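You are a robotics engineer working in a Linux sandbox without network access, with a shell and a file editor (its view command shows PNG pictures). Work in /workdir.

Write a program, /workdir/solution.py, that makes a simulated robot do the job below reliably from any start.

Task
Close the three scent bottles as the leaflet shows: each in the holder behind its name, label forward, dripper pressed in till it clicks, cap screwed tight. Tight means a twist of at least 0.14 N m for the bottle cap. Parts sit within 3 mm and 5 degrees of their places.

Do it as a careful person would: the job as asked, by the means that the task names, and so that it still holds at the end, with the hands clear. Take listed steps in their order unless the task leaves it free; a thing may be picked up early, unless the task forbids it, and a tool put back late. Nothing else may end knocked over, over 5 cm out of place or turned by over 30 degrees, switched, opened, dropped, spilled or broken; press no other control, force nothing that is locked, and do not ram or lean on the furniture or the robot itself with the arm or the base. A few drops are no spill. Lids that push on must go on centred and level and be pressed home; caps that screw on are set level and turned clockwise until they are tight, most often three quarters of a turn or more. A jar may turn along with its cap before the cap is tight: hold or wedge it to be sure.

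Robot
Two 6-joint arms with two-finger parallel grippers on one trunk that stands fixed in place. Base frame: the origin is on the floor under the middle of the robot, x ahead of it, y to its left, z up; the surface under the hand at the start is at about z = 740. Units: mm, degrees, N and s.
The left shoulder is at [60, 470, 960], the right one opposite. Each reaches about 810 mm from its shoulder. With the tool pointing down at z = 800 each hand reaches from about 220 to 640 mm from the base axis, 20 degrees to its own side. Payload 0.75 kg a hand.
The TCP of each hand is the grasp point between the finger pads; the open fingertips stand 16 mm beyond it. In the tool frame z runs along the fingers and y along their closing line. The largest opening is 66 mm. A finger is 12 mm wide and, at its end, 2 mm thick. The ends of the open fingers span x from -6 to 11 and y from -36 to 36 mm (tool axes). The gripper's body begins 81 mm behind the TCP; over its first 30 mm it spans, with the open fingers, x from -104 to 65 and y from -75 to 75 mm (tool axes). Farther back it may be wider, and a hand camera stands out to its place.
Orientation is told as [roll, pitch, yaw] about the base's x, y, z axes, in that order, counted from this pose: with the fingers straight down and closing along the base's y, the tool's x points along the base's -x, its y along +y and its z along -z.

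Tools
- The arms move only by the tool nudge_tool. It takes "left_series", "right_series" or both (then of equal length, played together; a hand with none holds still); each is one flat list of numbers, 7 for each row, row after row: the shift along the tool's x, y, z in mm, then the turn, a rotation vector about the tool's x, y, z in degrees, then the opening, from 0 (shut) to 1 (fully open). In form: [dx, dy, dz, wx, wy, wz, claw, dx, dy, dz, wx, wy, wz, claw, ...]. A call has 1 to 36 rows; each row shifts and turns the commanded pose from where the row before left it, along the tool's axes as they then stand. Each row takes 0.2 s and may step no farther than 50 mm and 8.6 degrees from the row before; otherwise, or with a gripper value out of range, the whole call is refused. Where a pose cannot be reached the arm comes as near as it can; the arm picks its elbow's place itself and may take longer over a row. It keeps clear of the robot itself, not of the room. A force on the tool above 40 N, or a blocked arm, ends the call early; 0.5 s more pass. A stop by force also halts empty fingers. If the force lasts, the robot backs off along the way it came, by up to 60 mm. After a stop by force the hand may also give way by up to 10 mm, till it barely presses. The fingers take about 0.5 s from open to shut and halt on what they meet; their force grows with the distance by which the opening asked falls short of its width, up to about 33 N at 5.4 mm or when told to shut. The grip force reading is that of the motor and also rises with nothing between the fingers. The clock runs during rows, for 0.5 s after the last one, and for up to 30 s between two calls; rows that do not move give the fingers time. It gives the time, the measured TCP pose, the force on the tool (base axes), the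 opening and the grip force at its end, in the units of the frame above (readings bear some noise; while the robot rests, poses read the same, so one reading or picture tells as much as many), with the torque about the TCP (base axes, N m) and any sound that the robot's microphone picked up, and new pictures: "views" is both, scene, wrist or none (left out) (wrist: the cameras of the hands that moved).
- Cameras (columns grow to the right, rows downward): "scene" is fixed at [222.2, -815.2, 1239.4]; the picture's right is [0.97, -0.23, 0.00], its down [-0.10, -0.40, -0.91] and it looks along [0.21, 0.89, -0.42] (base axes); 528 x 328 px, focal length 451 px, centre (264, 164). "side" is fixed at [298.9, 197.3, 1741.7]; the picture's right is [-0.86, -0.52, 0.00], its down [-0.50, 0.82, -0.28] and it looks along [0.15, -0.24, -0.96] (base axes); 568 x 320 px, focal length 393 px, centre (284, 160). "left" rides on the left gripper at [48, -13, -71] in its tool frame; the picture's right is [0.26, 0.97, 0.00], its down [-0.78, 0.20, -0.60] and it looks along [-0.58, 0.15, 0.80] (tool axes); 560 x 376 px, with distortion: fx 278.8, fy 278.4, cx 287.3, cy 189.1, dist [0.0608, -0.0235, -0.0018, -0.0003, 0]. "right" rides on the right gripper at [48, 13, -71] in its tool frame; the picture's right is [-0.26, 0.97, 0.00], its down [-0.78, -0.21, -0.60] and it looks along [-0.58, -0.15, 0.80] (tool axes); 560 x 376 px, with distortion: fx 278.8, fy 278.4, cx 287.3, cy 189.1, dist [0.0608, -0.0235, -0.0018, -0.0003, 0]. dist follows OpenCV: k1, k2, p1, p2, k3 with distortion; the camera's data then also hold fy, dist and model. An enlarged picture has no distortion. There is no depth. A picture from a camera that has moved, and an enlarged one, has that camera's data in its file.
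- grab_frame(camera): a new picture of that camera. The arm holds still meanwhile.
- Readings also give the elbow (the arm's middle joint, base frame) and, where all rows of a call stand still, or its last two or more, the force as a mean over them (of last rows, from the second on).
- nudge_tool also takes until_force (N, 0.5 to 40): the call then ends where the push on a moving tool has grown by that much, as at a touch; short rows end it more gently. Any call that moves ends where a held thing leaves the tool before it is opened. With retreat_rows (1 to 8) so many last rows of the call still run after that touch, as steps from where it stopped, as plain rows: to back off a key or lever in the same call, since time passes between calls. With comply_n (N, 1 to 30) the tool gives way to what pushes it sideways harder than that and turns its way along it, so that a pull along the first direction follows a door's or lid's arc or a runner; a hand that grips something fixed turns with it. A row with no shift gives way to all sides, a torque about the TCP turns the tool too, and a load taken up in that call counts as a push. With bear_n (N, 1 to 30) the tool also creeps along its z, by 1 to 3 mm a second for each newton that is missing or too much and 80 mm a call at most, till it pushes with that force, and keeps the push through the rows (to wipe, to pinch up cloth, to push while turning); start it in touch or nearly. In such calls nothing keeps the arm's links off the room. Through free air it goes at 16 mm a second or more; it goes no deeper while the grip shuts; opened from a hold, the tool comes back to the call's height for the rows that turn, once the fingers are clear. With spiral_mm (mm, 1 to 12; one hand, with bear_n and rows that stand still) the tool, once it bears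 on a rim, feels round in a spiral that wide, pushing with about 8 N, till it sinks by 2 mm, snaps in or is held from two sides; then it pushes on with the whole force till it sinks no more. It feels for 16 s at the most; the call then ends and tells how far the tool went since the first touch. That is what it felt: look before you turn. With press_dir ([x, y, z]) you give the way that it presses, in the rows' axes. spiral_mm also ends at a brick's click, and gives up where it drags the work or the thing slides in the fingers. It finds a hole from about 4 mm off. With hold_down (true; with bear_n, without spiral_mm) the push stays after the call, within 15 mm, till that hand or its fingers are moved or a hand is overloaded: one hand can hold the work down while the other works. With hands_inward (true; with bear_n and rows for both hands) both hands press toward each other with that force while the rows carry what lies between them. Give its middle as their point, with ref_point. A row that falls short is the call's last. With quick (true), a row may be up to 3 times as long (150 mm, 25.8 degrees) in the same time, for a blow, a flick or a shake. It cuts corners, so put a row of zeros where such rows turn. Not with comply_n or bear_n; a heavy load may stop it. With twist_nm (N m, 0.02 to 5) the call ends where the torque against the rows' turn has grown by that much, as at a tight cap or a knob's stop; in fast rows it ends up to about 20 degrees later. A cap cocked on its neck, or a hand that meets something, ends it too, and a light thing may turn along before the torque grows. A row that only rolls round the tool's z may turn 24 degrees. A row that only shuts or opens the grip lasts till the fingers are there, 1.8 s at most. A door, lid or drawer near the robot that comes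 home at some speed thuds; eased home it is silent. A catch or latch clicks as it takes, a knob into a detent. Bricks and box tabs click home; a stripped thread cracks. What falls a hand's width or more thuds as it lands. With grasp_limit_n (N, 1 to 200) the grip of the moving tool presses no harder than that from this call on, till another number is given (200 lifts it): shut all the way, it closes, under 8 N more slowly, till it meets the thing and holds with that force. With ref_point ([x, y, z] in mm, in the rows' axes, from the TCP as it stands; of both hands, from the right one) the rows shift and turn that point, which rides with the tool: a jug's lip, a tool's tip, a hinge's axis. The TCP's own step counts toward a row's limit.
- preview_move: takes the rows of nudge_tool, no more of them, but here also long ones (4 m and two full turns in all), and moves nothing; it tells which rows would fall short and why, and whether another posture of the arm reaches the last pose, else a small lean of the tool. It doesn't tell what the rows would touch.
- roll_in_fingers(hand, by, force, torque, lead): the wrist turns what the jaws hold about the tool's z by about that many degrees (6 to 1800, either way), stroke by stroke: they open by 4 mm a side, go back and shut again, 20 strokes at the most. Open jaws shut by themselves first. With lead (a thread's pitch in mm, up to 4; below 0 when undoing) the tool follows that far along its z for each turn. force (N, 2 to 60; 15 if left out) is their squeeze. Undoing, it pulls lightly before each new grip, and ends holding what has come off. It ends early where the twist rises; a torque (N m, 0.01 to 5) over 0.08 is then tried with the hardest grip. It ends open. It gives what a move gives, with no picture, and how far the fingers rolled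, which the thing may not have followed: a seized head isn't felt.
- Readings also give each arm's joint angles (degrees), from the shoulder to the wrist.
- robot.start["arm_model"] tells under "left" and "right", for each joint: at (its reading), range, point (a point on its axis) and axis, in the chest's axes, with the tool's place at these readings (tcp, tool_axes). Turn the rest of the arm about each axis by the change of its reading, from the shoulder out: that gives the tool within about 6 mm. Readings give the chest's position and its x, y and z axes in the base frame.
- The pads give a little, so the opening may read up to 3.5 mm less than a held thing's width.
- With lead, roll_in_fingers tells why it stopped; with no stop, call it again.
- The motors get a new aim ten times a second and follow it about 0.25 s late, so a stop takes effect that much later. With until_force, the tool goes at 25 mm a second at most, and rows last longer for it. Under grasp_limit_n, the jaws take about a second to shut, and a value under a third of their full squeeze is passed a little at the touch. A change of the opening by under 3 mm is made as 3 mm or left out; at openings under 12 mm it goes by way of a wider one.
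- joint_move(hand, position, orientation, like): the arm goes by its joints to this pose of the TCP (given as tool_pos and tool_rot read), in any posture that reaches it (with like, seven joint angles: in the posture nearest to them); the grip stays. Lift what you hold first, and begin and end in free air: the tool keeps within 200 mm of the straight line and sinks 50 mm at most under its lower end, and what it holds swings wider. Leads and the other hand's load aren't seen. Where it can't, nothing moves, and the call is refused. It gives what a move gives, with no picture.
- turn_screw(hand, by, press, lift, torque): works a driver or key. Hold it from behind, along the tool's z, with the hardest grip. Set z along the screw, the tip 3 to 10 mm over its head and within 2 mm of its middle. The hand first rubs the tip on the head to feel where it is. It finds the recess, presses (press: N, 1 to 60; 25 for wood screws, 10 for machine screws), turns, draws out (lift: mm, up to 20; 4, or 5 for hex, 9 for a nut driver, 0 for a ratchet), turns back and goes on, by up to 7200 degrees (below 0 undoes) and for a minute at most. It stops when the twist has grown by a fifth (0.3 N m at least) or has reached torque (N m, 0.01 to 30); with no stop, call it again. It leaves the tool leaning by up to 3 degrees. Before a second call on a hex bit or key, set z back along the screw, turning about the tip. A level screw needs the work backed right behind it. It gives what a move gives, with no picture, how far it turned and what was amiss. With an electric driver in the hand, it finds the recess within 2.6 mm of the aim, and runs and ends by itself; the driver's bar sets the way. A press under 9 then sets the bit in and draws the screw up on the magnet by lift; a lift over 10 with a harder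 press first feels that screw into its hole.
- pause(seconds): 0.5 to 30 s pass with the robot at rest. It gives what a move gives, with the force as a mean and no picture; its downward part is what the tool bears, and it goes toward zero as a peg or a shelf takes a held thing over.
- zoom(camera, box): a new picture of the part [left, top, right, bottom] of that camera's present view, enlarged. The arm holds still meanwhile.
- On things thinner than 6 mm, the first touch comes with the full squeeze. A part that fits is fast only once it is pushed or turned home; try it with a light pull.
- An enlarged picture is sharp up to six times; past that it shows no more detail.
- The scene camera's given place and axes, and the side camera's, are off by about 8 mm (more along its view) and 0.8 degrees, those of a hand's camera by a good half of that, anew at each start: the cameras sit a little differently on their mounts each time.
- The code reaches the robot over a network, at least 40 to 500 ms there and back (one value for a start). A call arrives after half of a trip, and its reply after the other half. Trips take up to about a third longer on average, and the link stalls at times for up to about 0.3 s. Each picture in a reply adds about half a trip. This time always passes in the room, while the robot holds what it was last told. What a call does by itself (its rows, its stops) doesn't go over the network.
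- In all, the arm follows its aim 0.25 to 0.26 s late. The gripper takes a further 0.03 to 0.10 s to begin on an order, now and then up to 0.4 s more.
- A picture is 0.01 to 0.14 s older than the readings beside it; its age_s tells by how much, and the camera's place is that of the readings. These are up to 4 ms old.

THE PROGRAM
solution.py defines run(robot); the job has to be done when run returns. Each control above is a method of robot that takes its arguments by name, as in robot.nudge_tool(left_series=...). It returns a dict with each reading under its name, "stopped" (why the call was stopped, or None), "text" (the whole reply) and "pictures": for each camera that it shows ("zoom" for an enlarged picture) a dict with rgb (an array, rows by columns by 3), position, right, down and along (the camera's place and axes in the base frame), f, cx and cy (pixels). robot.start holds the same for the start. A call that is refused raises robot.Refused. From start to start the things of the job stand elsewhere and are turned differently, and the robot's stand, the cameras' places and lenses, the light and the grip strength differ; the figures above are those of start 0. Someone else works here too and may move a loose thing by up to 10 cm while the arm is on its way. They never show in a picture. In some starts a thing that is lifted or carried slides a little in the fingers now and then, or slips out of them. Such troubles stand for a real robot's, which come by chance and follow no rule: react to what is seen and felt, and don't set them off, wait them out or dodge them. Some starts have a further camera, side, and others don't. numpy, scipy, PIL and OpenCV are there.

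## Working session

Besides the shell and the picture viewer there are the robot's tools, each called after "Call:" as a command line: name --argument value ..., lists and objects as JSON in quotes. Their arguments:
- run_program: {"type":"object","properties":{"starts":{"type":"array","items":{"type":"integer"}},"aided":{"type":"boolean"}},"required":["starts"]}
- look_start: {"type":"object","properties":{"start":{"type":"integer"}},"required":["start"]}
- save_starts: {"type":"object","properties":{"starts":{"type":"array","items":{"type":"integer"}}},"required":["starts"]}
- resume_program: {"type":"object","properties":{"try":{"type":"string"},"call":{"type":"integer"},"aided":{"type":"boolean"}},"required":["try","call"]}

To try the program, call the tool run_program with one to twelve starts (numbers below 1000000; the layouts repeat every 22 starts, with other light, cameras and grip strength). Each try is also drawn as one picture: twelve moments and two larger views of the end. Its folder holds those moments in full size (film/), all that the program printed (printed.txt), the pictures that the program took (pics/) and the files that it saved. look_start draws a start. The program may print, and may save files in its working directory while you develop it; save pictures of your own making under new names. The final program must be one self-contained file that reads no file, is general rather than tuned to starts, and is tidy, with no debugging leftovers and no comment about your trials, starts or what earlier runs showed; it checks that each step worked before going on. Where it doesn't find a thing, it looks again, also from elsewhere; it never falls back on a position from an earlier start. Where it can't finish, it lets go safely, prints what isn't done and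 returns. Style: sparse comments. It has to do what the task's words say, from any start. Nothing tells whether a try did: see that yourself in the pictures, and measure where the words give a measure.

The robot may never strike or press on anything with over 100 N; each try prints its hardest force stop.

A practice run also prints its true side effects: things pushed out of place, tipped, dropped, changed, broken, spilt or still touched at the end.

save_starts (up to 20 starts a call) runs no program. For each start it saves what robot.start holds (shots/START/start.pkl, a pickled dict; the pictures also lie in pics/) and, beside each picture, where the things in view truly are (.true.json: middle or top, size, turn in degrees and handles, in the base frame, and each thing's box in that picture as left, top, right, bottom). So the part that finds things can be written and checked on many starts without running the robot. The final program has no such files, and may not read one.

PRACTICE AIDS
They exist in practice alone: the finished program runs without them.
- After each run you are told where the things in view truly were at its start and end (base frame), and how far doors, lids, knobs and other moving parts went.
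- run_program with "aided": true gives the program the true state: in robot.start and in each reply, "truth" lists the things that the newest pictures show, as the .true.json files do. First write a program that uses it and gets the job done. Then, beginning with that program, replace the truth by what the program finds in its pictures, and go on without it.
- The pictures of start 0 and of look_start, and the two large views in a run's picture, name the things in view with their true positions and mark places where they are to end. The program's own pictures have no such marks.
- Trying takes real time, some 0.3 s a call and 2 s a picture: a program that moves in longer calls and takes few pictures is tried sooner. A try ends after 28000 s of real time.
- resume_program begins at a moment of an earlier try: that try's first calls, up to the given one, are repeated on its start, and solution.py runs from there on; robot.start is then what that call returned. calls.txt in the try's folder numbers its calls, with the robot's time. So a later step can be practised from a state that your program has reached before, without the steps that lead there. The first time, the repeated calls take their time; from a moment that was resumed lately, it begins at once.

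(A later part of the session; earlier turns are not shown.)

```bash
cd /workdir && cat src/e_find* src/f_cell* src/g_plan*
```

```text
# ---------------------------------------------------------------- finding the parts

LABEL_HUES = vec(49, 23, -130)


class Sighting:
    """A wide view, with its colours taken relative to the table's."""

    def __init__(self, view, holder):
        self.view = view
        self.clear = (~view.mask(view.screens, 3)).astype(np.float32)
        y = holder.pose.p[1]
        table = plane_grid((260, 660), (y - 300, y + 300), TABLE, 6)
        logs = np.log(view.image + 8)
        samples, shown = self.pick(logs, table)
        tone = logs - np.median(samples[shown] if shown.any() else logs.reshape(-1, 3), 0)
        light, cool, green = tone.mean(-1), tone[..., 2] - tone[..., 0], tone[..., 1] - tone[..., 0]
        self.tones = np.dstack([light, cool, green])
        wood = ramp(np.abs(cool), 0.26, 0.16) * ramp(np.abs(green), 0.14, 0.09) * ramp(light, -1.0, -0.8)
        self.classes = {
            "bottle": ramp(light, -0.25, -0.5) * ramp(green, -0.08, -0.2),
            "cap": ramp(light, -0.45, -0.75) * ramp(cool, -0.15, 0.05) * ramp(green, 0.7, 0.5),
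            "dripper": ramp(light, -0.6, -0.35) * ramp(cool, 0.15, 0.3) * ramp(cool, 1.1, 0.85),
            "table": np.maximum(wood, ramp(cool, 0.95, 1.15) * ramp(light, -0.5, -0.3))}

    def pick(self, image, points, clear=None):
        """The picture's values at some points, and which of them it shows."""
        uv = self.view.project(points)
        shown = (sample(self.clear if clear is None else clear, uv) > 0.9) & (self.view.depth(points) > 20)
        return sample(image, uv), shown


def agreement(sightings, kind, points):
    """The share of the pictures that show a kind's colour at the points."""
    votes, count = 0.0, 0.3
    for sighting in sightings:
        values, shown = sighting.pick(sighting.classes[kind], points)
        weight = shown * np.minimum(1, (380 / norm(points - sighting.view.pose.p)) ** 2)
        votes, count = votes + values * weight, count + weight
    return votes / count


def hot_spots(sightings, kind, heights, radius, x, y):
    """Places where the pictures agree on a patch of a kind's colour, the clearest first."""
    step = 3.0
    maps = [agreement(sightings, kind, plane_grid(x, y, TABLE + height, step)) for height in heights]
    share = np.prod(maps, 0) ** (1 / len(maps))
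    score = ndimage.gaussian_filter(share, 0.3 * radius / step) - 0.8 * ndimage.gaussian_filter(share, 2 * radius / step)
    peaks = np.argwhere((score == ndimage.maximum_filter(score, int(2.4 * radius / step))) & (score > 0.2))
    return [vec(x[0], y[0]) + step * peak for peak in sorted(peaks, key=lambda peak: -score[tuple(peak)])]


def fit_part(part, sightings, slack, blockers, reaches):
    """Fit a part to the nearest pictures that show it."""
    views = [s.view for s in sightings if s.pick(s.clear, part.centre[None])[1][0]]
    views = sorted(views, key=lambda view: norm(view.pose.p - part.centre))[:6]
    poses = [view.pose for view in views]
    for view in views:
        view.slack = vec(0, 0, 0, 1, 1, 1)
    part.loosen(slack)
    adjust(views, [part], reaches, blockers)
    for view, pose in zip(views, poses):
        view.pose, view.slack = pose, np.zeros(6)


def read_label(bottle, sightings, blockers):
    """Add what the pictures show of the four faces, and turn the bottle's axes so that the label is on the -x one.

    While no label has been seen, the least seen face takes its place."""
    white = box((-20,), (-9, -3, 3, 9), (43.5, 47.7, 52))
    coloured = box((-20,), (-12, -10, 10, 12), (31, 35, 61, 65))
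    for sighting in sightings:
        view = sighting.view
        nearer = [s for b in blockers if view.depth(b.centre) < view.depth(bottle.centre) for s in b.solids()]
        clear = sighting.clear * ~view.mask(nearer, 1)
        for face in range(4):
            pose = bottle.pose @ standing(0, 0, 0, 90 * face)
            ray = view.pose.p - pose(white.mean(0))
            facing = unit(ray) @ -pose.R[:, 0]
            (middle, a), (bands, b) = (sighting.pick(sighting.tones, pose(p), clear) for p in (white, coloured))
            if facing > 0.2 and min(a.mean(), b.mean()) > 0.4:
                whiteness = (ramp(middle[a, 0], -0.8, -0.4) * ramp(middle[a, 1], -0.1, 0.2)).mean()
                weight = a.mean() * min(1.0, facing * view.focal[0] / norm(ray)) ** 2
                bottle.faces[face] += weight * np.r_[1, whiteness, np.median(bands[b, 1:], 0)]
    seen, whiteness = bottle.faces[:, 0], bottle.faces[:, 1]
    misses = np.abs(wrap(heading_of(bottle.faces[:, 2:])[:, None] - LABEL_HUES))
    labelled = whiteness / (seen + 0.04) * ramp(misses.min(1), 45, 25)
    face = labelled.argmax() if labelled.max() > 0.45 else (seen - whiteness).argmin()
    note("label", labelled, seen, bottle.faces[face, 2:] / max(seen[face], 1e-6))
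    bottle.pose, bottle.faces = bottle.pose @ standing(0, 0, 0, 90 * face), np.roll(bottle.faces, -face, 0)
    bottle.scent = int(misses[face].argmin()) if labelled.max() > 0.45 else None
    bottle.shape = bottle_shape(bottle.scent)


def find_parts(kind, count, sightings, x, y, known):
    """The best matches of a kind that stand on the table, apart from the known things."""
    heights, radius = {"bottle": ((15, 50, 85), 17), "cap": ((8, 22), 14), "dripper": ((15,), 9)}[kind]
    spots = [spot for spot in hot_spots(sightings, kind, heights, radius, x, y)
             if not any(body.covers(spot, radius / 2) for body in known)]
    guesses = [Part(kind, standing(*spot)) for spot in spots[:count + 4]]
    found = []
    for guess in guesses:
        blockers = known + found + (guesses[len(found) + 1:count] if kind == "bottle" else [])
        part = guess
        for _ in range(2):
            tried = [Part(kind, standing(*part.pose.p[:2], TABLE, yaw)) for yaw in ((0, 30, 60) if kind == "bottle" else (0,))]
            for part in tried:
                fit_part(part, sightings, (0, 0, 15 * (kind == "bottle"), 8, 8, 1), blockers, radius * vec(0.6, 0.4, 0.25, 0.2))
            part = max(tried, key=lambda part: part.match)
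            if norm(part.pose.p - guess.pose.p) < 4:
                break
        fit_part(part, sightings, (0, 0, 5 * (kind == "bottle"), 3, 3, 1.5), blockers, (2, 1.5))
        part.match *= ramp(agreement(sightings, kind, part.pose(np.outer(heights, UP))).mean(), 0.2, 0.5)
        found.append(part)
    best = []
    for part in sorted(found, key=lambda part: -part.match):
        if len(best) < count and part.match > 0.45 and not any(b.covers(part.pose.p, radius / 2) for b in known + best):
            best.append(part)
    note(kind, *[f"{p.pose.p[:2].round()}{p.match:.2f}" + "!" * (p not in best) for p in found])
    return best


class Relief:
    """Heights of everything that stands about, on a grid."""
    STEP, X, Y = 4.0, (100, 900), (-800, 800)
    BASE_FRONT, BASE_TOP = 205.0, 840.0

    def __init__(self, sightings, known):
        """The ground is raised wherever no picture shows the table through it, known things aside."""
        grid = plane_grid(self.X, self.Y, TABLE, 2 * self.STEP)
        points = grid[:, :, None] + np.arange(0, 260, 12.0)[:, None] * UP
        solids = [solid for body in known for solid in body.solids()]
        votes = []
        for sighting in sightings:
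            values, shown = sighting.pick(sighting.classes["table"], points, sighting.clear * ~sighting.view.mask(solids, 4))
            votes.append((values, shown & (norm(points - sighting.view.pose.p) < 700)))
        bare = sum((values * shown)[..., 0] for values, shown in votes) > 0.5 * sum(shown[..., 0] for _, shown in votes) - 0.01
        far_edge = ndimage.binary_opening(bare, np.ones((7, 7))) | (grid[..., 0] < 640)
        table, count = 0.0, 0.0
        for sighting, (values, shown) in zip(sightings, votes):
            eye = sighting.view.pose.p
            ends = eye + (points - eye) * ((eye[2] - TABLE) / np.maximum(eye[2] - points[..., 2:], 1))
            i, j = np.moveaxis(self.cells(ends) // 2, -1, 0)
            table, count = table + values * shown * far_edge[i, j], count + shown
        filled = np.cumprod((table < 0.2 * count + 0.01)[..., 1:], -1).sum(-1) * (count[..., 1] > 0)
        filled = ndimage.grey_opening(filled * (grid[..., 0] > self.BASE_FRONT + 40), 3)
        heights = np.where(grid[..., 0] < self.BASE_FRONT, self.BASE_TOP, TABLE + 12.0 * (filled + (filled > 0)))
        self.heights = np.kron(heights, np.ones((2, 2)))

    def cells(self, points):
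        index = np.round((points[..., :2] - vec(self.X[0], self.Y[0])) / self.STEP).astype(int)
        return np.clip(index, 0, (vec(np.ptp(self.X), np.ptp(self.Y)) / self.STEP).astype(int) - 1)


# ---------------------------------------------------------------- the work place

CALIBRATION_VIEWS = ((0, 8, 935), (25, 25, 920), (-20, 38, 905), (-45, 30, 910), (-45, 8, 950), (-70, 33, 910),
                     (-90, 25, 925), (-105, 10, 960))
SURVEY_VIEWS = ((590, 300, 940, -105, 20), (470, 330, 1010, -90, 0), (330, 110, 1040, 0, -10), (330, 290, 1030, -60, 0))
FURTHER_VIEWS = ((300, 400, 1000, 0, -10), (480, 150, 960, -60, -5), (330, -20, 980, -40, -15))
KINDS = ("bottle", "dripper", "cap")


class Cell:
    """The arms, and what is known of the things on the table."""

    def __init__(self, robot):
        self.robot = robot
        self.arms = [Arm(robot, "left"), Arm(robot, "right")]
        self.holder, self.order, self.relief, self.parts = None, None, None, []

    def park(self, arm):
        pose = Pose(tool_axes(-20 * arm.sign, 5), (340, 420 * arm.sign, 990))
        if norm(arm.pose.p - pose.p) > 40:
            arm.travel(pose)

    def travel(self, arm, target):
        self.park(self.arms[arm is self.arms[0]])
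        arm.travel(target)

    def aimed(self, arm, target, heading, tilt, height, through=(0, 0, 22)):
        """The reachable tool pose at this height that comes nearest to showing the target behind a point of the tool."""
        R = tool_axes(heading, tilt)
        sight = R @ unit(through - arm.camera.p)
        camera = R @ arm.camera.p + UP * height
        p = target + sight * (camera[2] - target[2]) / sight[2] - R @ arm.camera.p
        return arm.pulled_in(Pose(R, p), 575)

    def placed(self, kind, slot):
        return next((part for part in self.parts if part.kind == kind and part.slot == slot), None)

    def seat(self, kind, slot):
        """Where a part comes to rest at a pocket."""
        if kind == "bottle":
            return self.holder.pose @ standing(0, (1 - slot) * POCKET_PITCH, POCKET_FLOOR)
        return standing(*self.placed("bottle", slot).pose(UP * (DRIPPER_HOME if kind == "dripper" else CAP_LOOSE)))

    def others(self, *left_out, slot=None):
        """The known things, but for some parts and what is at one pocket."""
        return [self.holder] + [part for part in self.parts if part not in left_out and (slot is None or part.slot != slot)]

    def find_holder(self):
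        orders = list(itertools.permutations(range(3)))
        found = [spot_holder(View(picture), orders) for picture in self.robot.start["pictures"].values()]
        for arm, y in itertools.product(self.arms, (40, 160, -60)):
            if max(f[0] for f in found) > 1.6:
                break
            self.travel(arm, Pose(tool_axes(-10 * arm.sign, 15), (370, y * arm.sign, 990)))
            found.append(spot_holder(arm.snap(), orders))
        score, self.order, pose, _ = max(found, key=lambda f: f[0])
        if score < 1.2:
            raise Trouble("the holder was not found")
        self.holder = Body(holder_shape(self.order), pose)

    def sight_holder(self, arm):
        """Look at the holder from many sides. Returns the fingers' fit and the views with their measured poses."""
        target = self.holder.pose(vec(-20, 0, HOLDER_HEIGHT))
        arm.set_opening(MAX_OPENING)
        views, pairs = [], []
        for heading, tilt, height in CALIBRATION_VIEWS:
            pose = self.aimed(arm, target, heading * arm.sign, tilt, height)
            if np.isfinite(arm.strain(pose.p, pose.R)):
                self.travel(arm, pose)
                wide = arm.snap()
                views.append(wide)
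                guess = guess_camera(wide, self.holder, self.order)
                if guess:
                    pairs.append((wide, arm.snap((wide.pose @ guess.inv())(self.holder.surroundings(6))), guess))
        fingers = fit_fingers(views)
        sights = [(close, locate_camera(wide, close, guess, fingers[2], self.holder)) for wide, close, guess in pairs]
        sights = [(view, pose) for view, pose in sights if pose]
        if len(sights) < 4:
            raise Trouble(f"the {arm.side} camera did not see the holder well enough")
        return fingers, sights

    def calibrate(self):
        fingers, sights = {}, []
        for arm in self.arms:
            fingers[arm.side], found = self.sight_holder(arm)
            sights += found
        misses = calibrate(self.arms, sights, fingers, self.holder)
        note("calibration", misses.round(1), self.holder.pose.p, self.holder.pose.yaw)
        if np.median(misses) > 4:
            raise Trouble("the arms could not be calibrated on the holder")

    def look_round(self, stations):
        sightings = []
        for arm in sorted(self.arms, key=lambda arm: abs(arm.pose.p[1])):
            for x, y, z, heading, tilt in stations:
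                pose = Pose(tool_axes(heading * arm.sign, tilt), (x, self.holder.pose.p[1] + y * arm.sign, z))
                self.travel(arm, arm.pulled_in(pose, 575))
                arm.set_opening(MAX_OPENING)
                sightings.append(Sighting(arm.snap(), self.holder))
        return sightings

    def survey(self):
        """Find all loose parts and the heights of everything else, from more places if some part is missing."""
        sightings, y = [], self.holder.pose.p[1]
        for stations in (SURVEY_VIEWS, FURTHER_VIEWS):
            sightings += self.look_round(stations)
            self.parts = [part for part in self.parts if part.slot is not None]
            for kind in KINDS:
                wanted = 3 - sum(part.kind == kind for part in self.parts)
                if wanted:
                    self.parts += find_parts(kind, wanted, sightings, (225, 730), (y - 440, y + 440), self.others())
            if len(self.parts) == 3 * len(KINDS):
                break
        for part in self.parts:
            if part.kind == "bottle" and part.slot is None:
                read_label(part, sightings, self.others(part))
        self.relief = Relief(sightings, self.others())
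        keep(sightings)


# ---------------------------------------------------------------- planning

# The fingertips' lower corner goes this high on a part and this far short of its axis.
Grip = namedtuple("Grip", "height short opening width")
GRIPS = {"bottle": Grip(82.5, 2.0, 44, 20.5), "dripper": Grip(13.0, 2.5, 38, 18.9), "cap": Grip(9.0, 1.0, 46, 28.5)}
CORNER = vec(8.5, 0, 16)
HEADINGS, TILTS = np.arange(0, 360, 5.0), np.arange(15, 61, 5.0)
REGRIP_COST = 3.0

# A part is taken with the tool at a heading and tilt, and brought to a goal: at a pocket, or on the table if slot is None.
Move = namedtuple("Move", "cost part arm heading tilt goal slot")


def grasp_at(place, heading, tilt, grip):
    R = tool_axes(heading, tilt)
    return place + UP * grip.height - grip.short * np.cross(R[..., 1], UP) - R @ CORNER, R


class Obstacles:
    """Ceilings over everything that stands about, one for each safety margin."""
    MARGINS, COSTS = (4, 8, 14, 22), vec(0, 0.3, 1.2, 5, np.inf)

    def __init__(self, relief, bodies):
        self.cells = relief.cells
        heights = np.where(relief.heights > TABLE, relief.heights, 0).astype(np.float32)
        for solid in (solid for body in bodies for solid in body.solids()):
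            patch = np.zeros(heights.shape, np.float32)
            cv2.fillConvexPoly(patch, cv2.convexHull(self.cells(solid)[:, ::-1].astype(np.int32)), float(solid[:, 2].max()))
            heights = np.maximum(heights, patch)
        discs = [cv2.getStructuringElement(cv2.MORPH_ELLIPSE, (2 * round(m / relief.STEP) + 1,) * 2) for m in self.MARGINS]
        self.ceilings = np.dstack([cv2.dilate(heights, disc) + margin for disc, margin in zip(discs, self.MARGINS)])

    def lift_needed(self, points):
        """For each margin, by how much each set of points would have to rise to keep it."""
        i, j = np.moveaxis(self.cells(points), -1, 0)
        return (self.ceilings[i, j] - points[..., 2:]).max(-2)

    def cost(self, points):
        return self.COSTS[(self.lift_needed(points) > 0).sum(-1)]


def grasp_costs(arms, obstacles, pose, grip):
    """The cost of each grasp of a standing part: by arm, tilt, and heading counted from the part's yaw."""
    tilt, heading = np.meshgrid(TILTS, HEADINGS + pose.yaw, indexing="ij")
    p, R = grasp_at(pose.p, heading, tilt, grip)
    costs = np.array([np.maximum(arm.strain(p, R), arm.strain(p + 30 * UP, R)) for arm in arms]) + ((tilt - 25) / 22) ** 2
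    able = np.isfinite(costs).any(0)
    if able.any():
        points = hand_points(grip.opening) @ np.swapaxes(R[able], 1, 2) + p[able][:, None]
        low = points[:, -len(HAND_BODY):, 2].min(1) < TABLE + 15
        costs[:, able] += np.where(low, np.inf, obstacles.cost(points))
    return costs


def cheapest(costs):
    return np.unravel_index(costs.argmin(), costs.shape)


class Planner:
    """Finds the next move for one kind of part: straight to a pocket, or to a free spot for a better grip."""

    def __init__(self, cell, kind):
        self.cell, self.kind, self.spots = cell, kind, None

    def costs(self, pose, bodies):
        return grasp_costs(self.cell.arms, Obstacles(self.cell.relief, bodies), pose, GRIPS[self.kind])

    def free_spots(self):
        """Spots on the table, each with its grasp costs by the part's yaw and the costs of turning a part there."""
        if self.spots is None:
            obstacles = Obstacles(self.cell.relief, self.cell.others())
            footprint = SHAPES[self.kind].points * vec(1.4, 1.4, 0)
            turned = np.add.outer(*[np.arange(len(HEADINGS))] * 2) % len(HEADINGS)
            self.spots = []
            for place in plane_grid((310, 640), self.cell.holder.pose.p[1] + vec(-210, 211), TABLE, 35).reshape(-1, 3):
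                if obstacles.cost(place + footprint) == 0:
                    plain = grasp_costs(self.cell.arms, obstacles, standing(*place), GRIPS[self.kind]).astype(np.float32)
                    costs = np.moveaxis(plain[..., turned], 2, 0)
                    self.spots.append((place, costs, (plain + costs).min((1, 2, 3))[turned[-np.arange(len(HEADINGS))]]))
        return self.spots

    def plan(self, part, slot):
        seat = self.cell.seat(self.kind, slot)
        start = self.costs(part.pose, self.cell.others(part))
        end = self.costs(seat, self.cell.others(part, slot=slot))
        way = end.argmin(2)
        if self.kind != "bottle":
            end = end.min(2, keepdims=True)
        a, t, g = cheapest(start + end)
        goal = seat if self.kind == "bottle" else standing(*seat.p, HEADINGS[way[a, t]] - HEADINGS[g])
        best = (np.inf if part.doubtful else (start + end).min(), (a, t, g), goal, slot)
        for place, costs, turning in self.free_spots() if best[0] > REGRIP_COST + 1 else ():
            onward = (costs + end).min((1, 2, 3))
            onward = np.minimum(onward, (turning + onward).min(1) + REGRIP_COST)
            total = (start + costs).min((1, 2, 3)) + onward + REGRIP_COST
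            total += 0.002 * (norm(place - part.pose.p) + norm(place - seat.p))
            if total.min() < best[0]:
                k = total.argmin()
                best = (total[k], cheapest(start + costs[k]), standing(*place, HEADINGS[k]), None)
        cost, (a, t, g), goal, slot = best
        return Move(cost, part, self.cell.arms[a], part.pose.yaw + HEADINGS[g], TILTS[t], goal, slot)

    def next_move(self):
        cell = self.cell
        loose = [part for part in cell.parts if part.kind == self.kind and part.slot is None]
        slots = [slot for slot in range(3) if not cell.placed(self.kind, slot)]
        moves = {(part, slot): self.plan(part, slot) for part in loose for slot in slots if part.scent in (None, cell.order[slot])}
        shares = [[moves[pair] for pair in zip(loose, order) if pair in moves] for order in itertools.permutations(slots)]
        share = min(shares, key=lambda share: sum(min(move.cost, 100) - 200 for move in share))
        move = min(share, key=lambda move: move.cost, default=None)
        if move is None or not np.isfinite(move.cost):
            raise Trouble(f"no {self.kind} was found within reach")
        return move


def carry_way(arm, obstacles, start, goal, turning, opening):
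    """Poses of the held part from above its start to above a goal, as low as what lies between allows."""
    hold = arm.grasp.inv()
    load = np.vstack([hold(hand_points(opening)), arm.held.shape.points[::3]])
    low = max(start.p[2], goal.p[2])
    along = np.linspace(0, 1, 31)
    R = turn(np.outer(start.yaw + turning * along, UP))
    middle = (start.p + goal.p) * vec(0.5, 0.5, 0) + UP * low
    ways = []
    for via in middle + box(*[np.arange(-140, 141, 35)] * 2, (0,)):
        corners = np.array([np.r_[start.p[:2], low], via, np.r_[goal.p[:2], low]])
        lengths = np.r_[0, np.cumsum(norm(np.diff(corners, axis=0)) + 0.01)]
        places = np.array([np.interp(along * lengths[-1], lengths, c) for c in corners.T]).T
        lift = max(obstacles.lift_needed(load @ np.swapaxes(R, 1, 2) + places[:, None])[:, 2].max(), 0)
        strain = arm.strain(places + UP * lift + R @ hold.p, R @ hold.R).max()
        ways.append((lift + 0.2 * lengths[-1] + 10 * min(strain, 50), corners + UP * lift, lengths))
    _, corners, lengths = min(ways, key=lambda way: way[0])
    shares = eased(int(1.5 * max(lengths[-1] / 18, abs(turning) / 6)) + 2)
    return [standing(*[np.interp(s * lengths[-1], lengths, c) for c in corners.T], start.yaw + turning * s) for s in np.r_[0, shares]]


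def stroke_plan(cell, cap):
    """The arm, tilt, first heading and length of the strokes that turn a cap on its bottle."""
    obstacles = Obstacles(cell.relief, cell.others(slot=cap.slot))
    costs = grasp_costs(cell.arms, obstacles, standing(*cap.pose.p), GRIPS["cap"]) + TILTS[:, None] / 30
    plans = []
    for steps in (4, 6, 9, 12, 15, 18):
        worst = np.max([np.roll(costs, k, 2) for k in range(steps + 1)], 0)
        a, t, g = cheapest(worst)
        plans.append((worst.min() + 25 / steps, cell.arms[a], TILTS[t], HEADINGS[g], 5 * steps))
    cost, *plan = min(plans, key=lambda plan: plan[0])
    note("strokes", cost, plan[0].side, *plan[1:])
    if not np.isfinite(cost):
        raise Trouble("the cap is out of reach")
    return plan
```

```bash
cd /workdir && cat src/h_work*; cat dev/dbg.py dev/full.py dev/res.py dev/r1.py dev/build.py dev/lib.py
```

```text
# ---------------------------------------------------------------- the job

# How far above its seat a part is clear of what it goes into, and how far above it may rest when it is in.
ENTRY = {"bottle": HOLDER_HEIGHT - POCKET_FLOOR, "dripper": BOTTLE_HEIGHT - DRIPPER_HOME, "cap": 13.5}
RESTING = {"bottle": 3.5, "dripper": 6.0, "cap": 2.5}
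NUDGES = ((0, 0), (0, 0), (1.3, 0), (-1.3, 0), (0, 1.3), (0, -1.3))
NOZZLE_GRIP = Grip(19.2, 0.5, 28, 6.0)
GRIP_FORCE, TIGHT_TWIST = 40, 0.26
BOTTLE_TOP = box((-24, 24), (-24, 24), (58, 130))


class Worker:
    def __init__(self, cell):
        self.cell = cell

    # looking

    def look(self, arm, part, doubt):
        """Measure a part's place afresh; doubt is how far off (mm) it may be."""
        if part.slot is not None and part.kind != "bottle":
            return self.gauge(arm, part, doubt)
        view = arm.snap(part.surroundings(8 + doubt))
        before = part.pose
        part.loosen((0, 0, min(doubt, 4) * (part.kind == "bottle"), doubt, doubt, min(doubt, 1.5)))
        adjust([view], [part], (doubt + 2, doubt / 2 + 1.5, 2, 1.5, 1, 1), self.cell.others(part))
        note("look", part.kind, desc(part.pose), "moved", part.pose.p - before.p, part.match, part.seen)
        shot([view], [part])
        if part.match < 0.45 or part.seen < 20:
            raise Trouble(f"a {part.kind} is not where it was")

    def gauge(self, arm, part, doubt):
        """Measure a dripper or cap together with the bottle that it sits on."""
        bottle = self.cell.placed("bottle", part.slot)
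        view = arm.snap(bottle.pose(BOTTLE_TOP))
        part.pose = standing(*bottle.pose(UP * self.height(part)), part.pose.yaw)
        camera, view.slack = view.pose, vec(0, 0, 0, 2, 2, 1)
        bottle.loosen((0, 0, 2, 0, 0, 0))
        part.loosen((1, 1, 0, 0.2, 0.2, 3))
        adjust([view], [part, bottle], (doubt + 2, 2.5, 1.5, 1, 0.7), self.cell.others(slot=part.slot))
        shot([view], [part, bottle])
        for body in self.cell.parts:
            if body.slot == part.slot:
                body.pose = body.pose.shifted(camera.p - view.pose.p)
        note("gauge", part.kind, self.height(part), desc(part.pose), camera.p - view.pose.p, part.match, part.seen, bottle.match)
        if part.match < 0.4:
            raise Trouble(f"a {part.kind} is not on its bottle")

    def height(self, part):
        return part.pose.p[2] - self.cell.placed("bottle", part.slot).pose.p[2]

    def check_grip(self, arm, bottle=None):
        """Measure how the held part sits in the fingers, and with it the bottle that it goes onto."""
        part = arm.held
        pose = arm.pose @ arm.grasp
        corners = pose(box(*zip(part.shape.points.min(0) - 12, part.shape.points.max(0) + 12)))
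        view = arm.snap(corners if bottle is None else np.vstack([corners, bottle.pose(BOTTLE_TOP)]))
        if abs(arm.opening - GRIPS[part.kind].width) > 3.5:
            raise Trouble(f"a {part.kind} is not in the fingers as it should be")
        part.pose = arm.pose @ arm.grasp
        part.loosen((0.6, 5, 3 * (part.kind == "bottle"), 2, 0.4, 2), arm.grasp.inv()(CORNER), turn(UP * arm.attitude[0]))
        bodies = [part]
        if bottle:
            bottle.loosen((0, 0, 2, 1.5, 1.5, 0.6))
            bodies += [bottle]
        adjust([view], bodies, (5, 3, 2, 1.5, 1, 0.7), self.cell.others(*bodies))
        note("grip", part.kind, desc(part.pose), "slid", part.pose.p - arm.pose(arm.grasp.p), part.match, part.seen, arm.opening, arm.grip, *([bottle.pose.p, bottle.match] if bottle else []))
        shot([view], bodies)
        if part.match < 0.4:
            raise Trouble(f"a {part.kind} has shifted in the fingers")
        arm.grasp = arm.pose.inv() @ part.pose

    def label_agrees(self, move):
        """Read a bottle's label from close by before it goes to a pocket."""
        cell, arm, bottle = self.cell, move.arm, move.part
        cell.travel(arm, cell.aimed(arm, bottle.centre, move.heading, min(move.tilt, 30), TRAVEL_HEIGHT, (20, 0, 16)))
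        arm.set_opening(MAX_OPENING)
        self.look(arm, bottle, 6)
        yaw = bottle.pose.yaw
        read_label(bottle, [Sighting(arm.snap(), cell.holder)], cell.others(bottle))
        same_face = abs(wrap(bottle.pose.yaw - yaw)) < 45
        bottle.doubtful = same_face and bottle.scent is None
        return same_face and bottle.scent == cell.order[move.slot]

    # handling

    def close_in(self, arm, part, heading, tilt, grip):
        """With the open fingers round a part, bring them to the grip's place."""
        for _ in range(3):
            self.look(arm, part, 2)
            p, R = grasp_at(part.pose.p, heading, tilt, grip)
            shift, _ = arm.miss(Pose(R, p), CORNER)
            level, height = (0.8, 0.5) if part.kind == "dripper" else (1.2, 1.0)
            if norm(shift[:2]) > 1.6 * level or abs(shift[2]) > 1.6 * height:
                arm.settle(Pose(R, p), CORNER, level, height, 1.2)
            if norm(shift) < 3:
                break

    def reach(self, arm, part, heading, tilt, grip):
        """Bring the open fingers down round a standing part."""
        def target(above):
            p, R = grasp_at(part.pose.p + UP * above, heading, tilt, grip)
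            return Pose(R, p)

        above = part.shape.height - grip.height + 16
        self.cell.travel(arm, target(above))
        arm.set_opening(grip.opening)
        self.look(arm, part, 6)
        if norm(arm.miss(target(above), CORNER)[0][:2]) > 3:
            arm.move(target(above), 6)
        arm.move(target(1), 6)
        self.close_in(arm, part, heading, tilt, grip)

    def take(self, arm, part):
        arm.set_opening(0, grasp_limit_n=GRIP_FORCE)
        grasp = arm.pose.inv() @ part.pose
        arm.held, arm.grasp = part, grasp.shifted(vec(0, -grasp(UP * GRIPS[part.kind].height)[1], 0))
        self.origin = part.pose
        self.check_grip(arm)
        arm.move(arm.pose.shifted(UP * 20), 6)
        self.check_grip(arm)

    def carry(self, arm, goal):
        part, hold = arm.held, arm.grasp.inv()
        start = standing(*arm.pose(arm.grasp.p), (arm.pose @ arm.grasp).yaw)
        first, last = (wrap(heading_of(np.cross((pose @ hold).R[:, 1], UP)) + 45 * arm.sign) for pose in (start, goal))
        obstacles = Obstacles(self.cell.relief, self.cell.others(part))
        way = [arm.pulled_in(pose @ hold, 599) for pose in carry_way(arm, obstacles, start, goal, last - first, arm.opening)]
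        arm.check(arm.follow(arm.line(way[0], 12) + way + arm.line(goal @ hold, 8, way[-1])))

    def release(self, arm, opening, push=2.0):
        arm.bear(push)
        arm.set_opening(opening)
        arm.held = None

    def set_down(self, arm, goal):
        part = arm.held
        self.carry(arm, goal.shifted(UP * 16))
        self.check_grip(arm)
        if arm.lower(goal @ arm.grasp.inv(), arm.grasp.p, 2.0, -8.0, 1.5) > 7:
            raise Trouble(f"something is in the way of a {part.kind}")
        part.pose = standing(*arm.pose(arm.grasp.p), goal.yaw)
        self.release(arm, GRIPS[part.kind].opening)
        self.look(arm, part, 3)
        part.doubtful = False

    def insert(self, arm, slot, yaw):
        """Bring the held part into its pocket or onto its bottle, till it rests there."""
        part, cell = arm.held, self.cell
        bottle, entry = cell.placed("bottle", slot), ENTRY[part.kind]

        def target(above, nudge=(0, 0)):
            return standing(*(cell.seat(part.kind, slot).p + np.r_[nudge, above]), yaw) @ arm.grasp.inv()

        self.carry(arm, standing(*(cell.seat(part.kind, slot).p + UP * (entry + 16)), yaw))
        for nudge in NUDGES:
            self.check_grip(arm, bottle)
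            arm.lower(target(0, nudge), arm.grasp.p, entry, entry + 5)
            self.check_grip(arm, bottle)
            gap = arm.lower(target(0, nudge), arm.grasp.p, entry, tolerance=0.35 if part.kind == "dripper" else 0.5)
            note("inserted", part.kind, gap)
            if gap < RESTING[part.kind]:
                part.pose, part.slot = standing(*(cell.seat(part.kind, slot).p + UP * gap), yaw), slot
                return
            arm.move(target(entry + 14), 4)
        raise Trouble(f"a {part.kind} would not go in")

    def transfer(self, move):
        arm, part = move.arm, move.part
        note("MOVE", part.kind, desc(part.pose), move.cost, arm.side, wrap(move.heading), move.tilt, desc(move.goal), move.slot)
        if part.kind == "bottle" and move.slot is not None and not self.label_agrees(move):
            return
        self.reach(arm, part, move.heading, move.tilt, GRIPS[part.kind])
        self.take(arm, part)
        if move.slot is None:
            return self.set_down(arm, move.goal)
        arm.clicked = False
        self.insert(arm, move.slot, move.goal.yaw)
        if part.kind == "dripper":
            return self.press(arm, part)
        self.release(arm, GRIPS[part.kind].opening)
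        if part.kind == "bottle":
            self.check_seated(arm, part)

    # making fast

    def check_seated(self, arm, bottle):
        self.look(arm, bottle, 3)
        off = self.cell.seat("bottle", bottle.slot).inv() @ bottle.pose
        note("seated", desc(off))
        if np.abs(off.p).max() > 3 or abs(off.yaw) > 5:
            raise Trouble("a bottle does not sit in its pocket")
        bottle.home = True

    def press(self, arm, dripper):
        """Push the gripped dripper down, harder and harder, till it clicks."""
        q = arm.q.copy()
        for force in (10, 14, 18, 22, 26, 29, 32, 34):
            if arm.clicked or arm.send([q + arm.give(q, -UP * force)], still=1):
                break
            note("press", force, arm.pose.p - arm.forward(q).p, arm.force, arm.clicked)
        self.release(arm, 44, 7.0)
        arm.move(arm.pose.shifted(UP * 10), 5)
        self.look(arm, dripper, 2)
        dripper.home = arm.clicked and self.height(dripper) < DRIPPER_HOME + 2

    def press_again(self, dripper):
        """Press on the dripper's flange from above, with its nozzle between the fingertips."""
        obstacles = Obstacles(self.cell.relief, self.cell.others(slot=dripper.slot))
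        a, t, g = cheapest(grasp_costs(self.cell.arms, obstacles, standing(*dripper.pose.p), NOZZLE_GRIP))
        arm = self.cell.arms[a]
        self.reach(arm, dripper, HEADINGS[g], TILTS[t], NOZZLE_GRIP)
        arm.set_opening(0, grasp_limit_n=8)
        arm.clicked = False
        self.press(arm, dripper)

    def stroke(self, arm, cap, length, free):
        """Turn the gripped cap clockwise, step by step. Returns the most twist felt beyond that of free running."""
        start, angle, most, twist = arm.pose, 0.0, 0.0, 0.0
        low = self.height(cap) < CAP_TIGHT + 4
        while angle < length - 2 and most < TIGHT_TWIST:
            angles = angle + (15 if not low else 8 if twist < 0.08 else 4) * vec(0.2, 0.4, 0.6, 0.8, 1)
            poses = [start.turned(-UP * a, cap.pose.p).shifted(-UP * THREAD_PITCH * a / 360) for a in angles]
            arm.check(arm.follow(poses, -UP * 3, learn=False))
            angle = angles[-1]
            felt = [torque for at, torque in free if abs(at - angle) <= 15]
            twist = arm.torque[2] - (np.clip(np.median(felt), 0.05, 0.2) if felt else 0.15)
            most = max(most, twist)
            trace(arm.torque[2])
            if not low:
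                free.append((angle, arm.torque[2]))
        note("stroke", self.height(cap), most, traced(), arm.opening, arm.grip, arm.pose(CORNER) - poses[-1](CORNER))
        return most

    def screw(self, cap):
        """Turn a cap stroke by stroke till the twist rises, twice, with the cap down on its bottle."""
        grip = GRIPS["cap"]
        arm, tilt, first, length = stroke_plan(self.cell, cap)
        self.reach(arm, cap, first, tilt, grip)
        free, firm, idle, lowest = [], 0, 0.0, self.height(cap)
        while idle < 450:
            angle = length if self.height(cap) > CAP_TIGHT + 2 else min(length, 45)
            arm.set_opening(0, grasp_limit_n=GRIP_FORCE)
            if abs(arm.opening - grip.width) > 3:
                raise Trouble("the cap is not between the fingers")
            twist = self.stroke(arm, cap, angle, free)
            self.release(arm, grip.opening, 0)
            turned = wrap(arm.attitude[0] - first)
            headings = first + turned * (1 - eased(int(abs(turned) / 6) + 2))
            arm.check(arm.follow([Pose(R, p) for p, R in zip(*grasp_at(cap.pose.p, headings, tilt, grip))]))
            self.close_in(arm, cap, first, tilt, grip)
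            idle, lowest = (0.0, self.height(cap)) if self.height(cap) < lowest - 0.5 else (idle + angle, lowest)
            firm += self.height(cap) < CAP_TIGHT + 3 and twist > (TIGHT_TWIST if idle < 200 else 0.17)
            if firm == 2:
                cap.home = True
                return
        raise Trouble("a cap does not go down on its thread")

    # the whole

    def step(self, kind):
        """Do the next thing for a kind of part."""
        part = next((p for p in self.cell.parts if p.kind == kind and p.slot is not None and not p.home), None)
        if part is None:
            self.transfer(Planner(self.cell, kind).next_move())
        elif kind == "cap":
            self.screw(part)
        elif kind == "dripper":
            self.press_again(part)
        else:
            raise Trouble("todo")

    def let_go(self):
        """Put back whatever is held, open the hands and lift them clear."""
        for arm in self.cell.arms:
            if arm.held and arm.held.slot is None and arm.opening > GRIPS[arm.held.kind].width - 6:
                arm.move(arm.pose.shifted(UP * 15), 5)
                arm.regain_aim()
                self.set_down(arm, self.origin)
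            self.release(arm, max(arm.opening, 44))

    def missing(self, kind):
        return [slot for slot in range(3) if not getattr(self.cell.placed(kind, slot), "home", False)]

    def work(self):
        cell, troubles = self.cell, 0
        for kind in KINDS:
            for _ in range(25):
                if not self.missing(kind):
                    break
                try:
                    checkpoint(self)
                    if cell.relief is None:
                        cell.survey()
                    self.step(kind)
                except Trouble as trouble:
                    note("TROUBLE", trouble)
                    troubles += 1
                    if troubles > 4:
                        raise
                    self.let_go()
                    cell.relief = None


def run(robot):
    cell = Cell(robot)
    worker = Worker(cell)
    try:
        cell.find_holder()
        cell.calibrate()
        worker.work()
    except Trouble as trouble:
        print("Stopped:", trouble)
    for arm in cell.arms:
        cell.park(arm)
    print({kind: worker.missing(kind) for kind in KINDS})
import pickle, time, traceback
np.set_printoptions(precision=2, suppress=True, linewidth=220)
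REC = []
CLOCK = [0.0, 0]
LOG=[]
def note(*a):
    import io;f=io.StringIO();_note(f,*a);open('notes.txt','a').write(f.getvalue())
    if a[0] in('TROUBLE',): print(f.getvalue()[:200],end='')
def _note(f,*a):
    print(f"[{CLOCK[0]:.0f}s #{CLOCK[1]}]", *[round(float(x), 2) if isinstance(x, (float, np.floating)) else x for x in a],file=f)
class Tap:
    def __init__(s, robot):
        s._r = robot; s.start = robot.start; s.Refused = robot.Refused; s.truth = robot.start.get('truth')
    def __getattr__(s, name):
        f = getattr(s._r, name)
        def call(**kw):
            r = f(**kw); CLOCK[1] += 1
            if 'time_s' in r: CLOCK[0] = r['time_s']
            if r.get('truth'): s.truth = r['truth']
            REC.append((name, kw, {k: v for k, v in r.items() if k != 'pictures'}, {c: {k: v for k, v in p.items() if k != 'rgb'} for c, p in (r.get('pictures') or {}).items()}))
            known = ('time_s', 'left_', 'right_', 'chest', 'left joints', 'right joints', 'taken', 'stops so far')
            extra = [l for l in r['text'].split('\n') if not l.startswith(known)]
            if extra and name not in ('zoom', 'grab_frame'): note('TEXT', name, extra)
            return r
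        return call
def save(**kw):
    pickle.dump(dict(rec=REC, **kw), open('log.pkl', 'wb'))
def dump(v, tag=''):
    return dict(tag=tag, side=v.arm.side, q=v.q, opening=v.opening, R=v.pose.R, p=v.pose.p, screens=v.screens,
                pic=dict(rgb=v.rgb, f=v.focal[0], fy=v.focal[1], cx=v.centre[0], cy=v.centre[1], dist=v.dist))
def undump(d):
    v = View(d['pic'], Pose(d['R'], d['p']), screens=d['screens']); v.tag, v.side, v.q, v.opening = d['tag'], d['side'], d['q'], d['opening']
    return v
def things(robot, name):
    out = {}
    for p in robot.start['truth'] if isinstance(robot.start['truth'], list) else []:
        if name in p['name']: out[tuple(p['centre'])] = p
    return list(out.values())
class Pk(pickle.Pickler):
    def persistent_id(s, o):
        if isinstance(o, Tap): return ('robot',)
        if isinstance(o, type) and o.__name__ in globals() and globals()[o.__name__] is o and o.__module__ == Pose.__module__: return ('class', o.__name__)
        for n in ('CAP', 'DRIPPER'):
            if o is globals()[n]: return ('class', n)
    def reducer_override(s, o):
        if type(o).__name__ == 'View':
            return (object.__new__, (type(o),), {k: v for k, v in o.__dict__.items() if k != 'image'})
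        return NotImplemented
def checkpoint(obj):
    Pk(open(f'state{CLOCK[1]}.pkl', 'wb')).dump((CLOCK, obj)); note('CHECKPOINT')
def restore(robot, path):
    class Up(pickle.Unpickler):
        def persistent_load(s, i): return robot if i[0] == 'robot' else globals()[i[1]]
    clock, obj = Up(open(path, 'rb')).load(); CLOCK[:] = clock
    return obj
View.__getattr__ = lambda s, n: s.__dict__.setdefault('image', cv2.GaussianBlur(s.rgb.astype(np.float32), (0, 0), 0.7)) if n == 'image' else object.__getattribute__(s, n)
def overlay(v,bodies,k=1):
    im=cv2.resize(np.ascontiguousarray(v.rgb),None,fx=k,fy=k,interpolation=cv2.INTER_CUBIC)
    for b in bodies:
        f=outline_samples(v,b,v.covers(bodies))
        if f is None: continue
        for u in v.project(f[0]): cv2.circle(im,tuple(np.round(((u+.5)*k-.5)*8).astype(int)),5,(0,255,255),-1,cv2.LINE_AA,3)
    return im
def shot(views,bodies,tag=''):
    ims=[overlay(v,bodies) for v in views]; h=max(i.shape[0] for i in ims)
    cv2.imwrite(f'v{CLOCK[1]:04d}{tag}.jpg',np.hstack([np.pad(i,((0,h-i.shape[0]),(0,0),(0,0))) for i in ims])[...,::-1],[1,90])
def truth(robot,name):
    return [(t['centre'],t['yaw'],t['tilt']) for t in robot.truth or [] if name in t['name']]
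def desc(P): return f'{P.p.round(2)} yaw {P.yaw:.2f} lean {P.R[:2,2].__mul__(57.3).round(2)}'
KEPT=[]
def keep(S): KEPT.append([dump(s.view,'survey') for s in S])
TR=[]
def trace(x,f=None): TR.append(str(int(round(100*x))) if f is None else f'{x[0]:.1f},{x[1]:.1f},{-x[2]:.1f}/{f:.0f}')
def traced():
    t=' '.join(TR);TR.clear();return t
_run=run
def run(robot):
    robot=Tap(robot)
    try: _run(robot)
    except Exception: print(traceback.format_exc()[-900:])
    print('end',CLOCK)
    save(kept=KEPT)
def run(robot):
    robot=Tap(robot);w=restore(robot,STATE)
    for a in w.cell.arms: a.__dict__.setdefault('clicked',False)
    try: BODY(w)
    except Exception: print(traceback.format_exc()[-900:])
    print('end',CLOCK);save(kept=KEPT)
STATE='/workdir/runs/018_start44/state305.pkl'
def BODY(w):
    for i in range(5):
        if w.missing('dripper'): w.step('dripper')
import sys,glob
src=''.join(open(f).read() for f in sorted(glob.glob('/workdir/src/*.py')))
open('/workdir/dev/core.py','w').write(src)
if len(sys.argv)>1:
    extra=''.join(open('/workdir/dev/'+f).read() for f in sys.argv[1:] if f!='final')
    open('/workdir/solution.py','w').write(src+extra)
import sys,pickle,time
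sys.path.insert(0,'/workdir/dev')
exec(open('/workdir/dev/core.py').read()); exec(open('/workdir/dev/dbg.py').read())
from mont import mont
def show(ims,cols,scale=1,out='/tmp/m.png'): cv2.imwrite(out,mont([i[...,::-1] for i in ims],cols,scale))
class Stub: pass
def load(s,run='017'):
    L=pickle.load(open(f'/workdir/runs/{run}_start{s}/log.pkl','rb'))
    c=restore(Stub(),f'/workdir/runs/{run}_start{s}/state81.pkl')
    c.holder.shape=holder_shape(c.order);vs=[undump(d) for d in L['views']]
    for v in vs: v.arm=c.arms[v.side=='right']
    import os
    if os.path.exists(f'/workdir/runs/{run}_start{s}/recal.pkl'):
        E,R,p=pickle.load(open(f'/workdir/runs/{run}_start{s}/recal.pkl','rb'));c.holder.pose=Pose(R,p)
        for a,e in zip(c.arms,E): a.set_error(e)
        for v in vs:
            t=v.arm.forward(v.q);v.pose=t@v.arm.camera;v.screens=[t(x) for x in finger_parts(v.opening)]
    T={(t['name'],tuple(np.round(np.array(t['centre'])/8))):t for t in L['truth']}
    return c,vs,L,list(T.values())
```

```bash
cd /workdir && grep -E "press|TEXT|TROUBLE|gauge dripper|inserted dripper" runs/018_start44/notes.txt | cut -c1-170 | head -70; echo; grep -E "press|TEXT|TROUBLE|gauge dripper|inserted dripper" runs/018_start45/notes.txt | cut -c1-170 | head -50
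```

```text
[428s #341] inserted dripper 11.22
[464s #376] inserted dripper 11.09
[480s #389] inserted dripper 11.73
[531s #446] inserted dripper 11.14
[570s #489] inserted dripper 2.4
[571s #490] press 6 [-0.05 -0.43  3.15] [-6.8  7.9  9.4] 
[572s #491] press 12 [-0.85 -0.14  2.7 ] [-1.1  2.9 15.4] 
[573s #492] press 18 [-1.33 -0.04  2.49] [ 19.6 -15.3  26.6] 
[574s #493] TEXT nudge_tool ['stopped in row 3 (left hand): the force on the tool passed its limit at 40 N (the readings are from after the stop); the commanded pose is n
[577s #497] gauge dripper 85.37 [538.3   38.92 833.96] yaw -15.00 lean [-0.22  0.11] [ 0.19 -0.65  0.25] 0.94 38 0.78
[584s #503] gauge dripper 85.34 [538.25  38.85 833.82] yaw -15.00 lean [-0.37  0.08] [-0.07 -0.16 -0.1 ] 0.95 45 0.94
[589s #507] gauge dripper 85.38 [538.32  38.8  833.95] yaw -15.00 lean [-0.31  0.05] [ 0.09 -0.03  0.09] 0.96 31 0.88
[601s #523] gauge dripper 85.29 [538.41  38.73 834.06] yaw -15.00 lean [-0.47  0.06] [ 0.09 -0.09  0.19] 0.95 47 0.96
[608s #528] press 6 [-1.03  0.47  0.43] [ 9.4 -7.1 16.3] 
[609s #529] TEXT nudge_tool ['heard: snap']
[609s #529] press 12 [-2.41  1.28  0.21] [ 2.8 -4.1 19.4] snap
[612s #533] gauge dripper 84.85 [542.09  40.32 833.35] yaw -15.00 lean [0.56 0.55] [ 3.65  1.51 -0.27] 0.88 44 0.52
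[685s #597] inserted dripper 8.11
[722s #629] inserted dripper 1.41
[723s #630] press 6 [ 0.78 -0.14  1.68] [14.2  9.8 14.9] 
[724s #631] TEXT nudge_tool ['heard: snap']
[724s #631] press 12 [-1.51 -0.69  1.45] [ 1.7 -0.3 16.4] snap
[725s #632] TEXT nudge_tool ['heard: pop']
[726s #633] TEXT nudge_tool ['heard: snap']
[727s #635] gauge dripper 85.16 [ 539.5  -104.73  832.11] yaw 55.00 lean [-0.08 -0.05] [-0.16 -0.08 -0.1 ] 0.78 39 0.82
[733s #640] gauge dripper 84.96 [ 539.28 -104.86  832.33] yaw 55.00 lean [-0.16  0.07] [-0.17 -0.2   0.42] 0.83 49 0.59
[736s #643] gauge dripper 85.01 [ 539.22 -104.91  832.46] yaw 55.00 lean [-0.3   0.04] [-0.09 -0.08  0.09] 0.88 42 0.64
[751s #659] press 6 [ 1.23 -0.3   0.62] [ 9.9  8.1 10.9] 
[752s #660] press 12 [ 1.2  -1.08  1.02] [ 5.5  1.9 10.3] 
[754s #661] TEXT nudge_tool ['stopped in row 3 (right hand): the force on the tool passed its limit at 40 N (the readings are from after the stop); the commanded pose is 
[754s #662] TEXT nudge_tool ['stopped in row 1 (right hand): the held thing left the tool; the commanded pose is now the measured one']
[757s #665] gauge dripper 85.03 [ 539.31 -105.4   832.37] yaw 55.00 lean [-0.28  0.08] [ 0.12 -0.49 -0.12] 0.92 44 0.61
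[762s #670] gauge dripper 84.89 [ 539.57 -105.43  832.11] yaw 55.00 lean [-0.26  0.19] [ 0.24  0.   -0.12] 0.84 44 0.66
[766s #674] gauge dripper 84.97 [ 539.47 -105.43  832.29] yaw 55.01 lean [-0.33  0.15] [-0.12  0.01  0.1 ] 0.96 40 0.62
[778s #689] gauge dripper 85.06 [ 539.55 -105.42  832.29] yaw 55.01 lean [-0.3   0.05] [ 0.1  -0.02 -0.09] 0.9 42 0.64
[782s #691] press 6 [ 0.43 -1.32 -0.38] [ 5.2  3.9 16.1] 
[784s #692] press 12 [-0.41 -0.62 -0.54] [10.1  6.  20.7] 
[785s #693] press 18 [-1.51 -0.72 -0.43] [ 8.8  6.  24.9] 
[786s #694] press 24 [-1.88 -1.21 -0.39] [10.1  8.9 31.3] 
[787s #695] TEXT nudge_tool ['stopped in row 3 (right hand): the force on the tool passed its limit at 45 N (the readings are from after the stop); the commanded pose is 
[790s #699] gauge dripper 84.93 [ 539.58 -104.63  832.26] yaw 55.01 lean [-0.3  -0.02] [0.04 0.78 0.1 ] 0.91 41 0.65
[795s #704] gauge dripper 84.87 [ 539.36 -104.88  832.6 ] yaw 55.01 lean [-0.33  0.09] [-0.19 -0.24  0.39] 0.81 48 0.63
[798s #707] gauge dripper 84.56 [ 539.21 -104.81  832.56] yaw 55.01 lean [-0.33  0.12] [-0.16  0.07  0.27] 0.97 40 0.71
[810s #723] gauge dripper 84.41 [ 539.21 -104.64  832.54] yaw 55.01 lean [-0.34  0.07] [-0.01  0.17  0.14] 0.99 43 0.76
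[814s #725] press 6 [ 0.26 -0.23  0.62] [-3.4 -3.4 12.6] 
[815s #726] press 12 [-1.62  0.69  0.59] [ 4.2  2.6 19. ] 
[816s #727] press 18 [-1.52  0.16  0.55] [ 9.6  8.7 27.1] 
[818s #728] press 24 [-1.98  0.33  0.42] [14.  13.  33.6] 
[819s #729] TEXT nudge_tool ['stopped in row 2 (right hand): the force on the tool passed its limit at 44 N (the readings are from after the stop); the commanded pose is 
[822s #733] gauge dripper 84.67 [ 539.02 -104.93  832.71] yaw 55.01 lean [-0.32  0.1 ] [-0.18 -0.29 -0.1 ] 0.96 41 0.68
[827s #738] gauge dripper 84.5 [ 539.03 -104.78  832.51] yaw 55.01 lean [-0.26  0.17] [ 0.01  0.16 -0.03] 0.86 48 0.65
[830s #741] gauge dripper 84.88 [ 539.55 -104.74  832.41] yaw 55.01 lean [-0.26 -0.01] [ 0.47  0.08 -0.48] 0.87 33 0.66
[840s #755] gauge dripper 84.98 [ 539.45 -104.68  832.26] yaw 55.01 lean [-0.31  0.01] [-0.08 -0.01 -0.25] 0.94 41 0.64
[848s #761] press 6 [ 0.16 -1.13  1.71] [ 3.8  2.4 16.3] 
[849s #762] press 12 [-1.24 -0.98  1.78] [ 2.6  0.8 19.2] 
[850s #763] press 18 [-1.16 -1.4   1.61] [10.5  6.2 26.9] 
[852s #764] press 24 [-1.76 -1.31  1.56] [10.8  6.2 32.9] 
[853s #765] TEXT nudge_tool ['stopped in row 3 (right hand): the force on the tool passed its limit at 46 N (the readings are from after the stop); the commanded pose is 
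[856s #769] gauge dripper 84.96 [ 539.5  -105.24  832.16] yaw 55.01 lean [-0.27  0.05] [ 0.05 -0.53 -0.08] 0.83 41 0.63
[861s #774] gauge dripper 84.94 [ 539.44 -105.06  832.34] yaw 55.01 lean [-0.28  0.1 ] [-0.04  0.18  0.2 ] 0.86 45 0.61
[864s #777] gauge dripper 84.9 [ 539.31 -105.42  832.25] yaw 55.02 lean [-0.28  0.12] [-0.15 -0.35 -0.05] 0.92 39 0.59
[871s #787] gauge dripper 84.99 [ 539.63 -104.99  832.59] yaw 55.02 lean [-0.35  0.06] [0.3  0.41 0.25] 0.92 43 0.61
[877s #791] press 6 [-0.61  0.83  0.85] [-5.7 -3.9 14.2] 
[878s #792] press 12 [-1.26 -0.64  0.99] [-3.1 -2.4 17.4] 
[879s #793] press 18 [-1.45 -0.71  0.8 ] [14.1 11.6 30.2] 
[880s #794] press 24 [-2.39 -0.67  1.1 ] [ 9.2  7.9 33.2] 
[881s #795] TEXT nudge_tool ['stopped in row 2 (right hand): the force on the tool passed its limit at 45 N (the readings are from after the stop); the commanded pose is 
[884s #799] gauge dripper 84.93 [ 538.91 -105.31  832.17] yaw 55.02 lean [-0.28  0.03] [-0.7  -0.34 -0.37] 0.92 42 0.65
[890s #804] gauge dripper 84.88 [ 538.61 -105.24  832.38] yaw 55.02 lean [-0.24  0.15] [-0.26  0.11  0.26] 0.88 49 0.62
[892s #807] gauge dripper 84.99 [ 539.02 -105.42  832.41] yaw 55.02 lean [-0.28 -0.  ] [ 0.36 -0.18 -0.08] 0.88 36 0.62

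[508s #346] inserted dripper 1.16
[510s #347] press 6 [-0.08  0.07  2.16] [ 2.2  2.7 11. ] 
[511s #348] TEXT nudge_tool ['heard: snap']
[511s #348] press 12 [-0.37 -0.89  1.31] [14.  13.  16.8] snap
[515s #352] gauge dripper 84.49 [539.98 -60.79 831.74] yaw 70.00 lean [-0.26 -0.12] [ 0.07  0.12 -0.4 ] 0.88 37 0.89
[577s #392] TEXT nudge_tool ['heard: snap']
[580s #394] inserted dripper 0.84
[584s #398] gauge dripper 84.48 [ 538.79 -205.32  832.05] yaw -90.00 lean [-0.12  0.07] [-0.48 -0.5   0.16] 0.82 36 0.92
[642s #438] inserted dripper 1.39
[643s #439] press 6 [-0.16  0.06  2.25] [ 5.1  3.6 15.9] 
[645s #440] TEXT nudge_tool ['heard: snap']
[645s #440] press 12 [-1.53 -0.01  0.96] [ 3.8  0.2 19.2] snap
[648s #444] gauge dripper 84.47 [ 539.42 -132.79  831.66] yaw 15.00 lean [-0.22 -0.01] [-0.36 -0.14 -0.18] 0.79 36 0.88
[1022s #694] TROUBLE a cap does not go down on its thread
[1608s #1119] TROUBLE a cap does not go down on its thread
[1760s #1216] TROUBLE a cap does not go down on its thread
[1915s #1319] TROUBLE a cap does not go down on its thread
[2115s #1466] TROUBLE a cap does not go down on its thread
```

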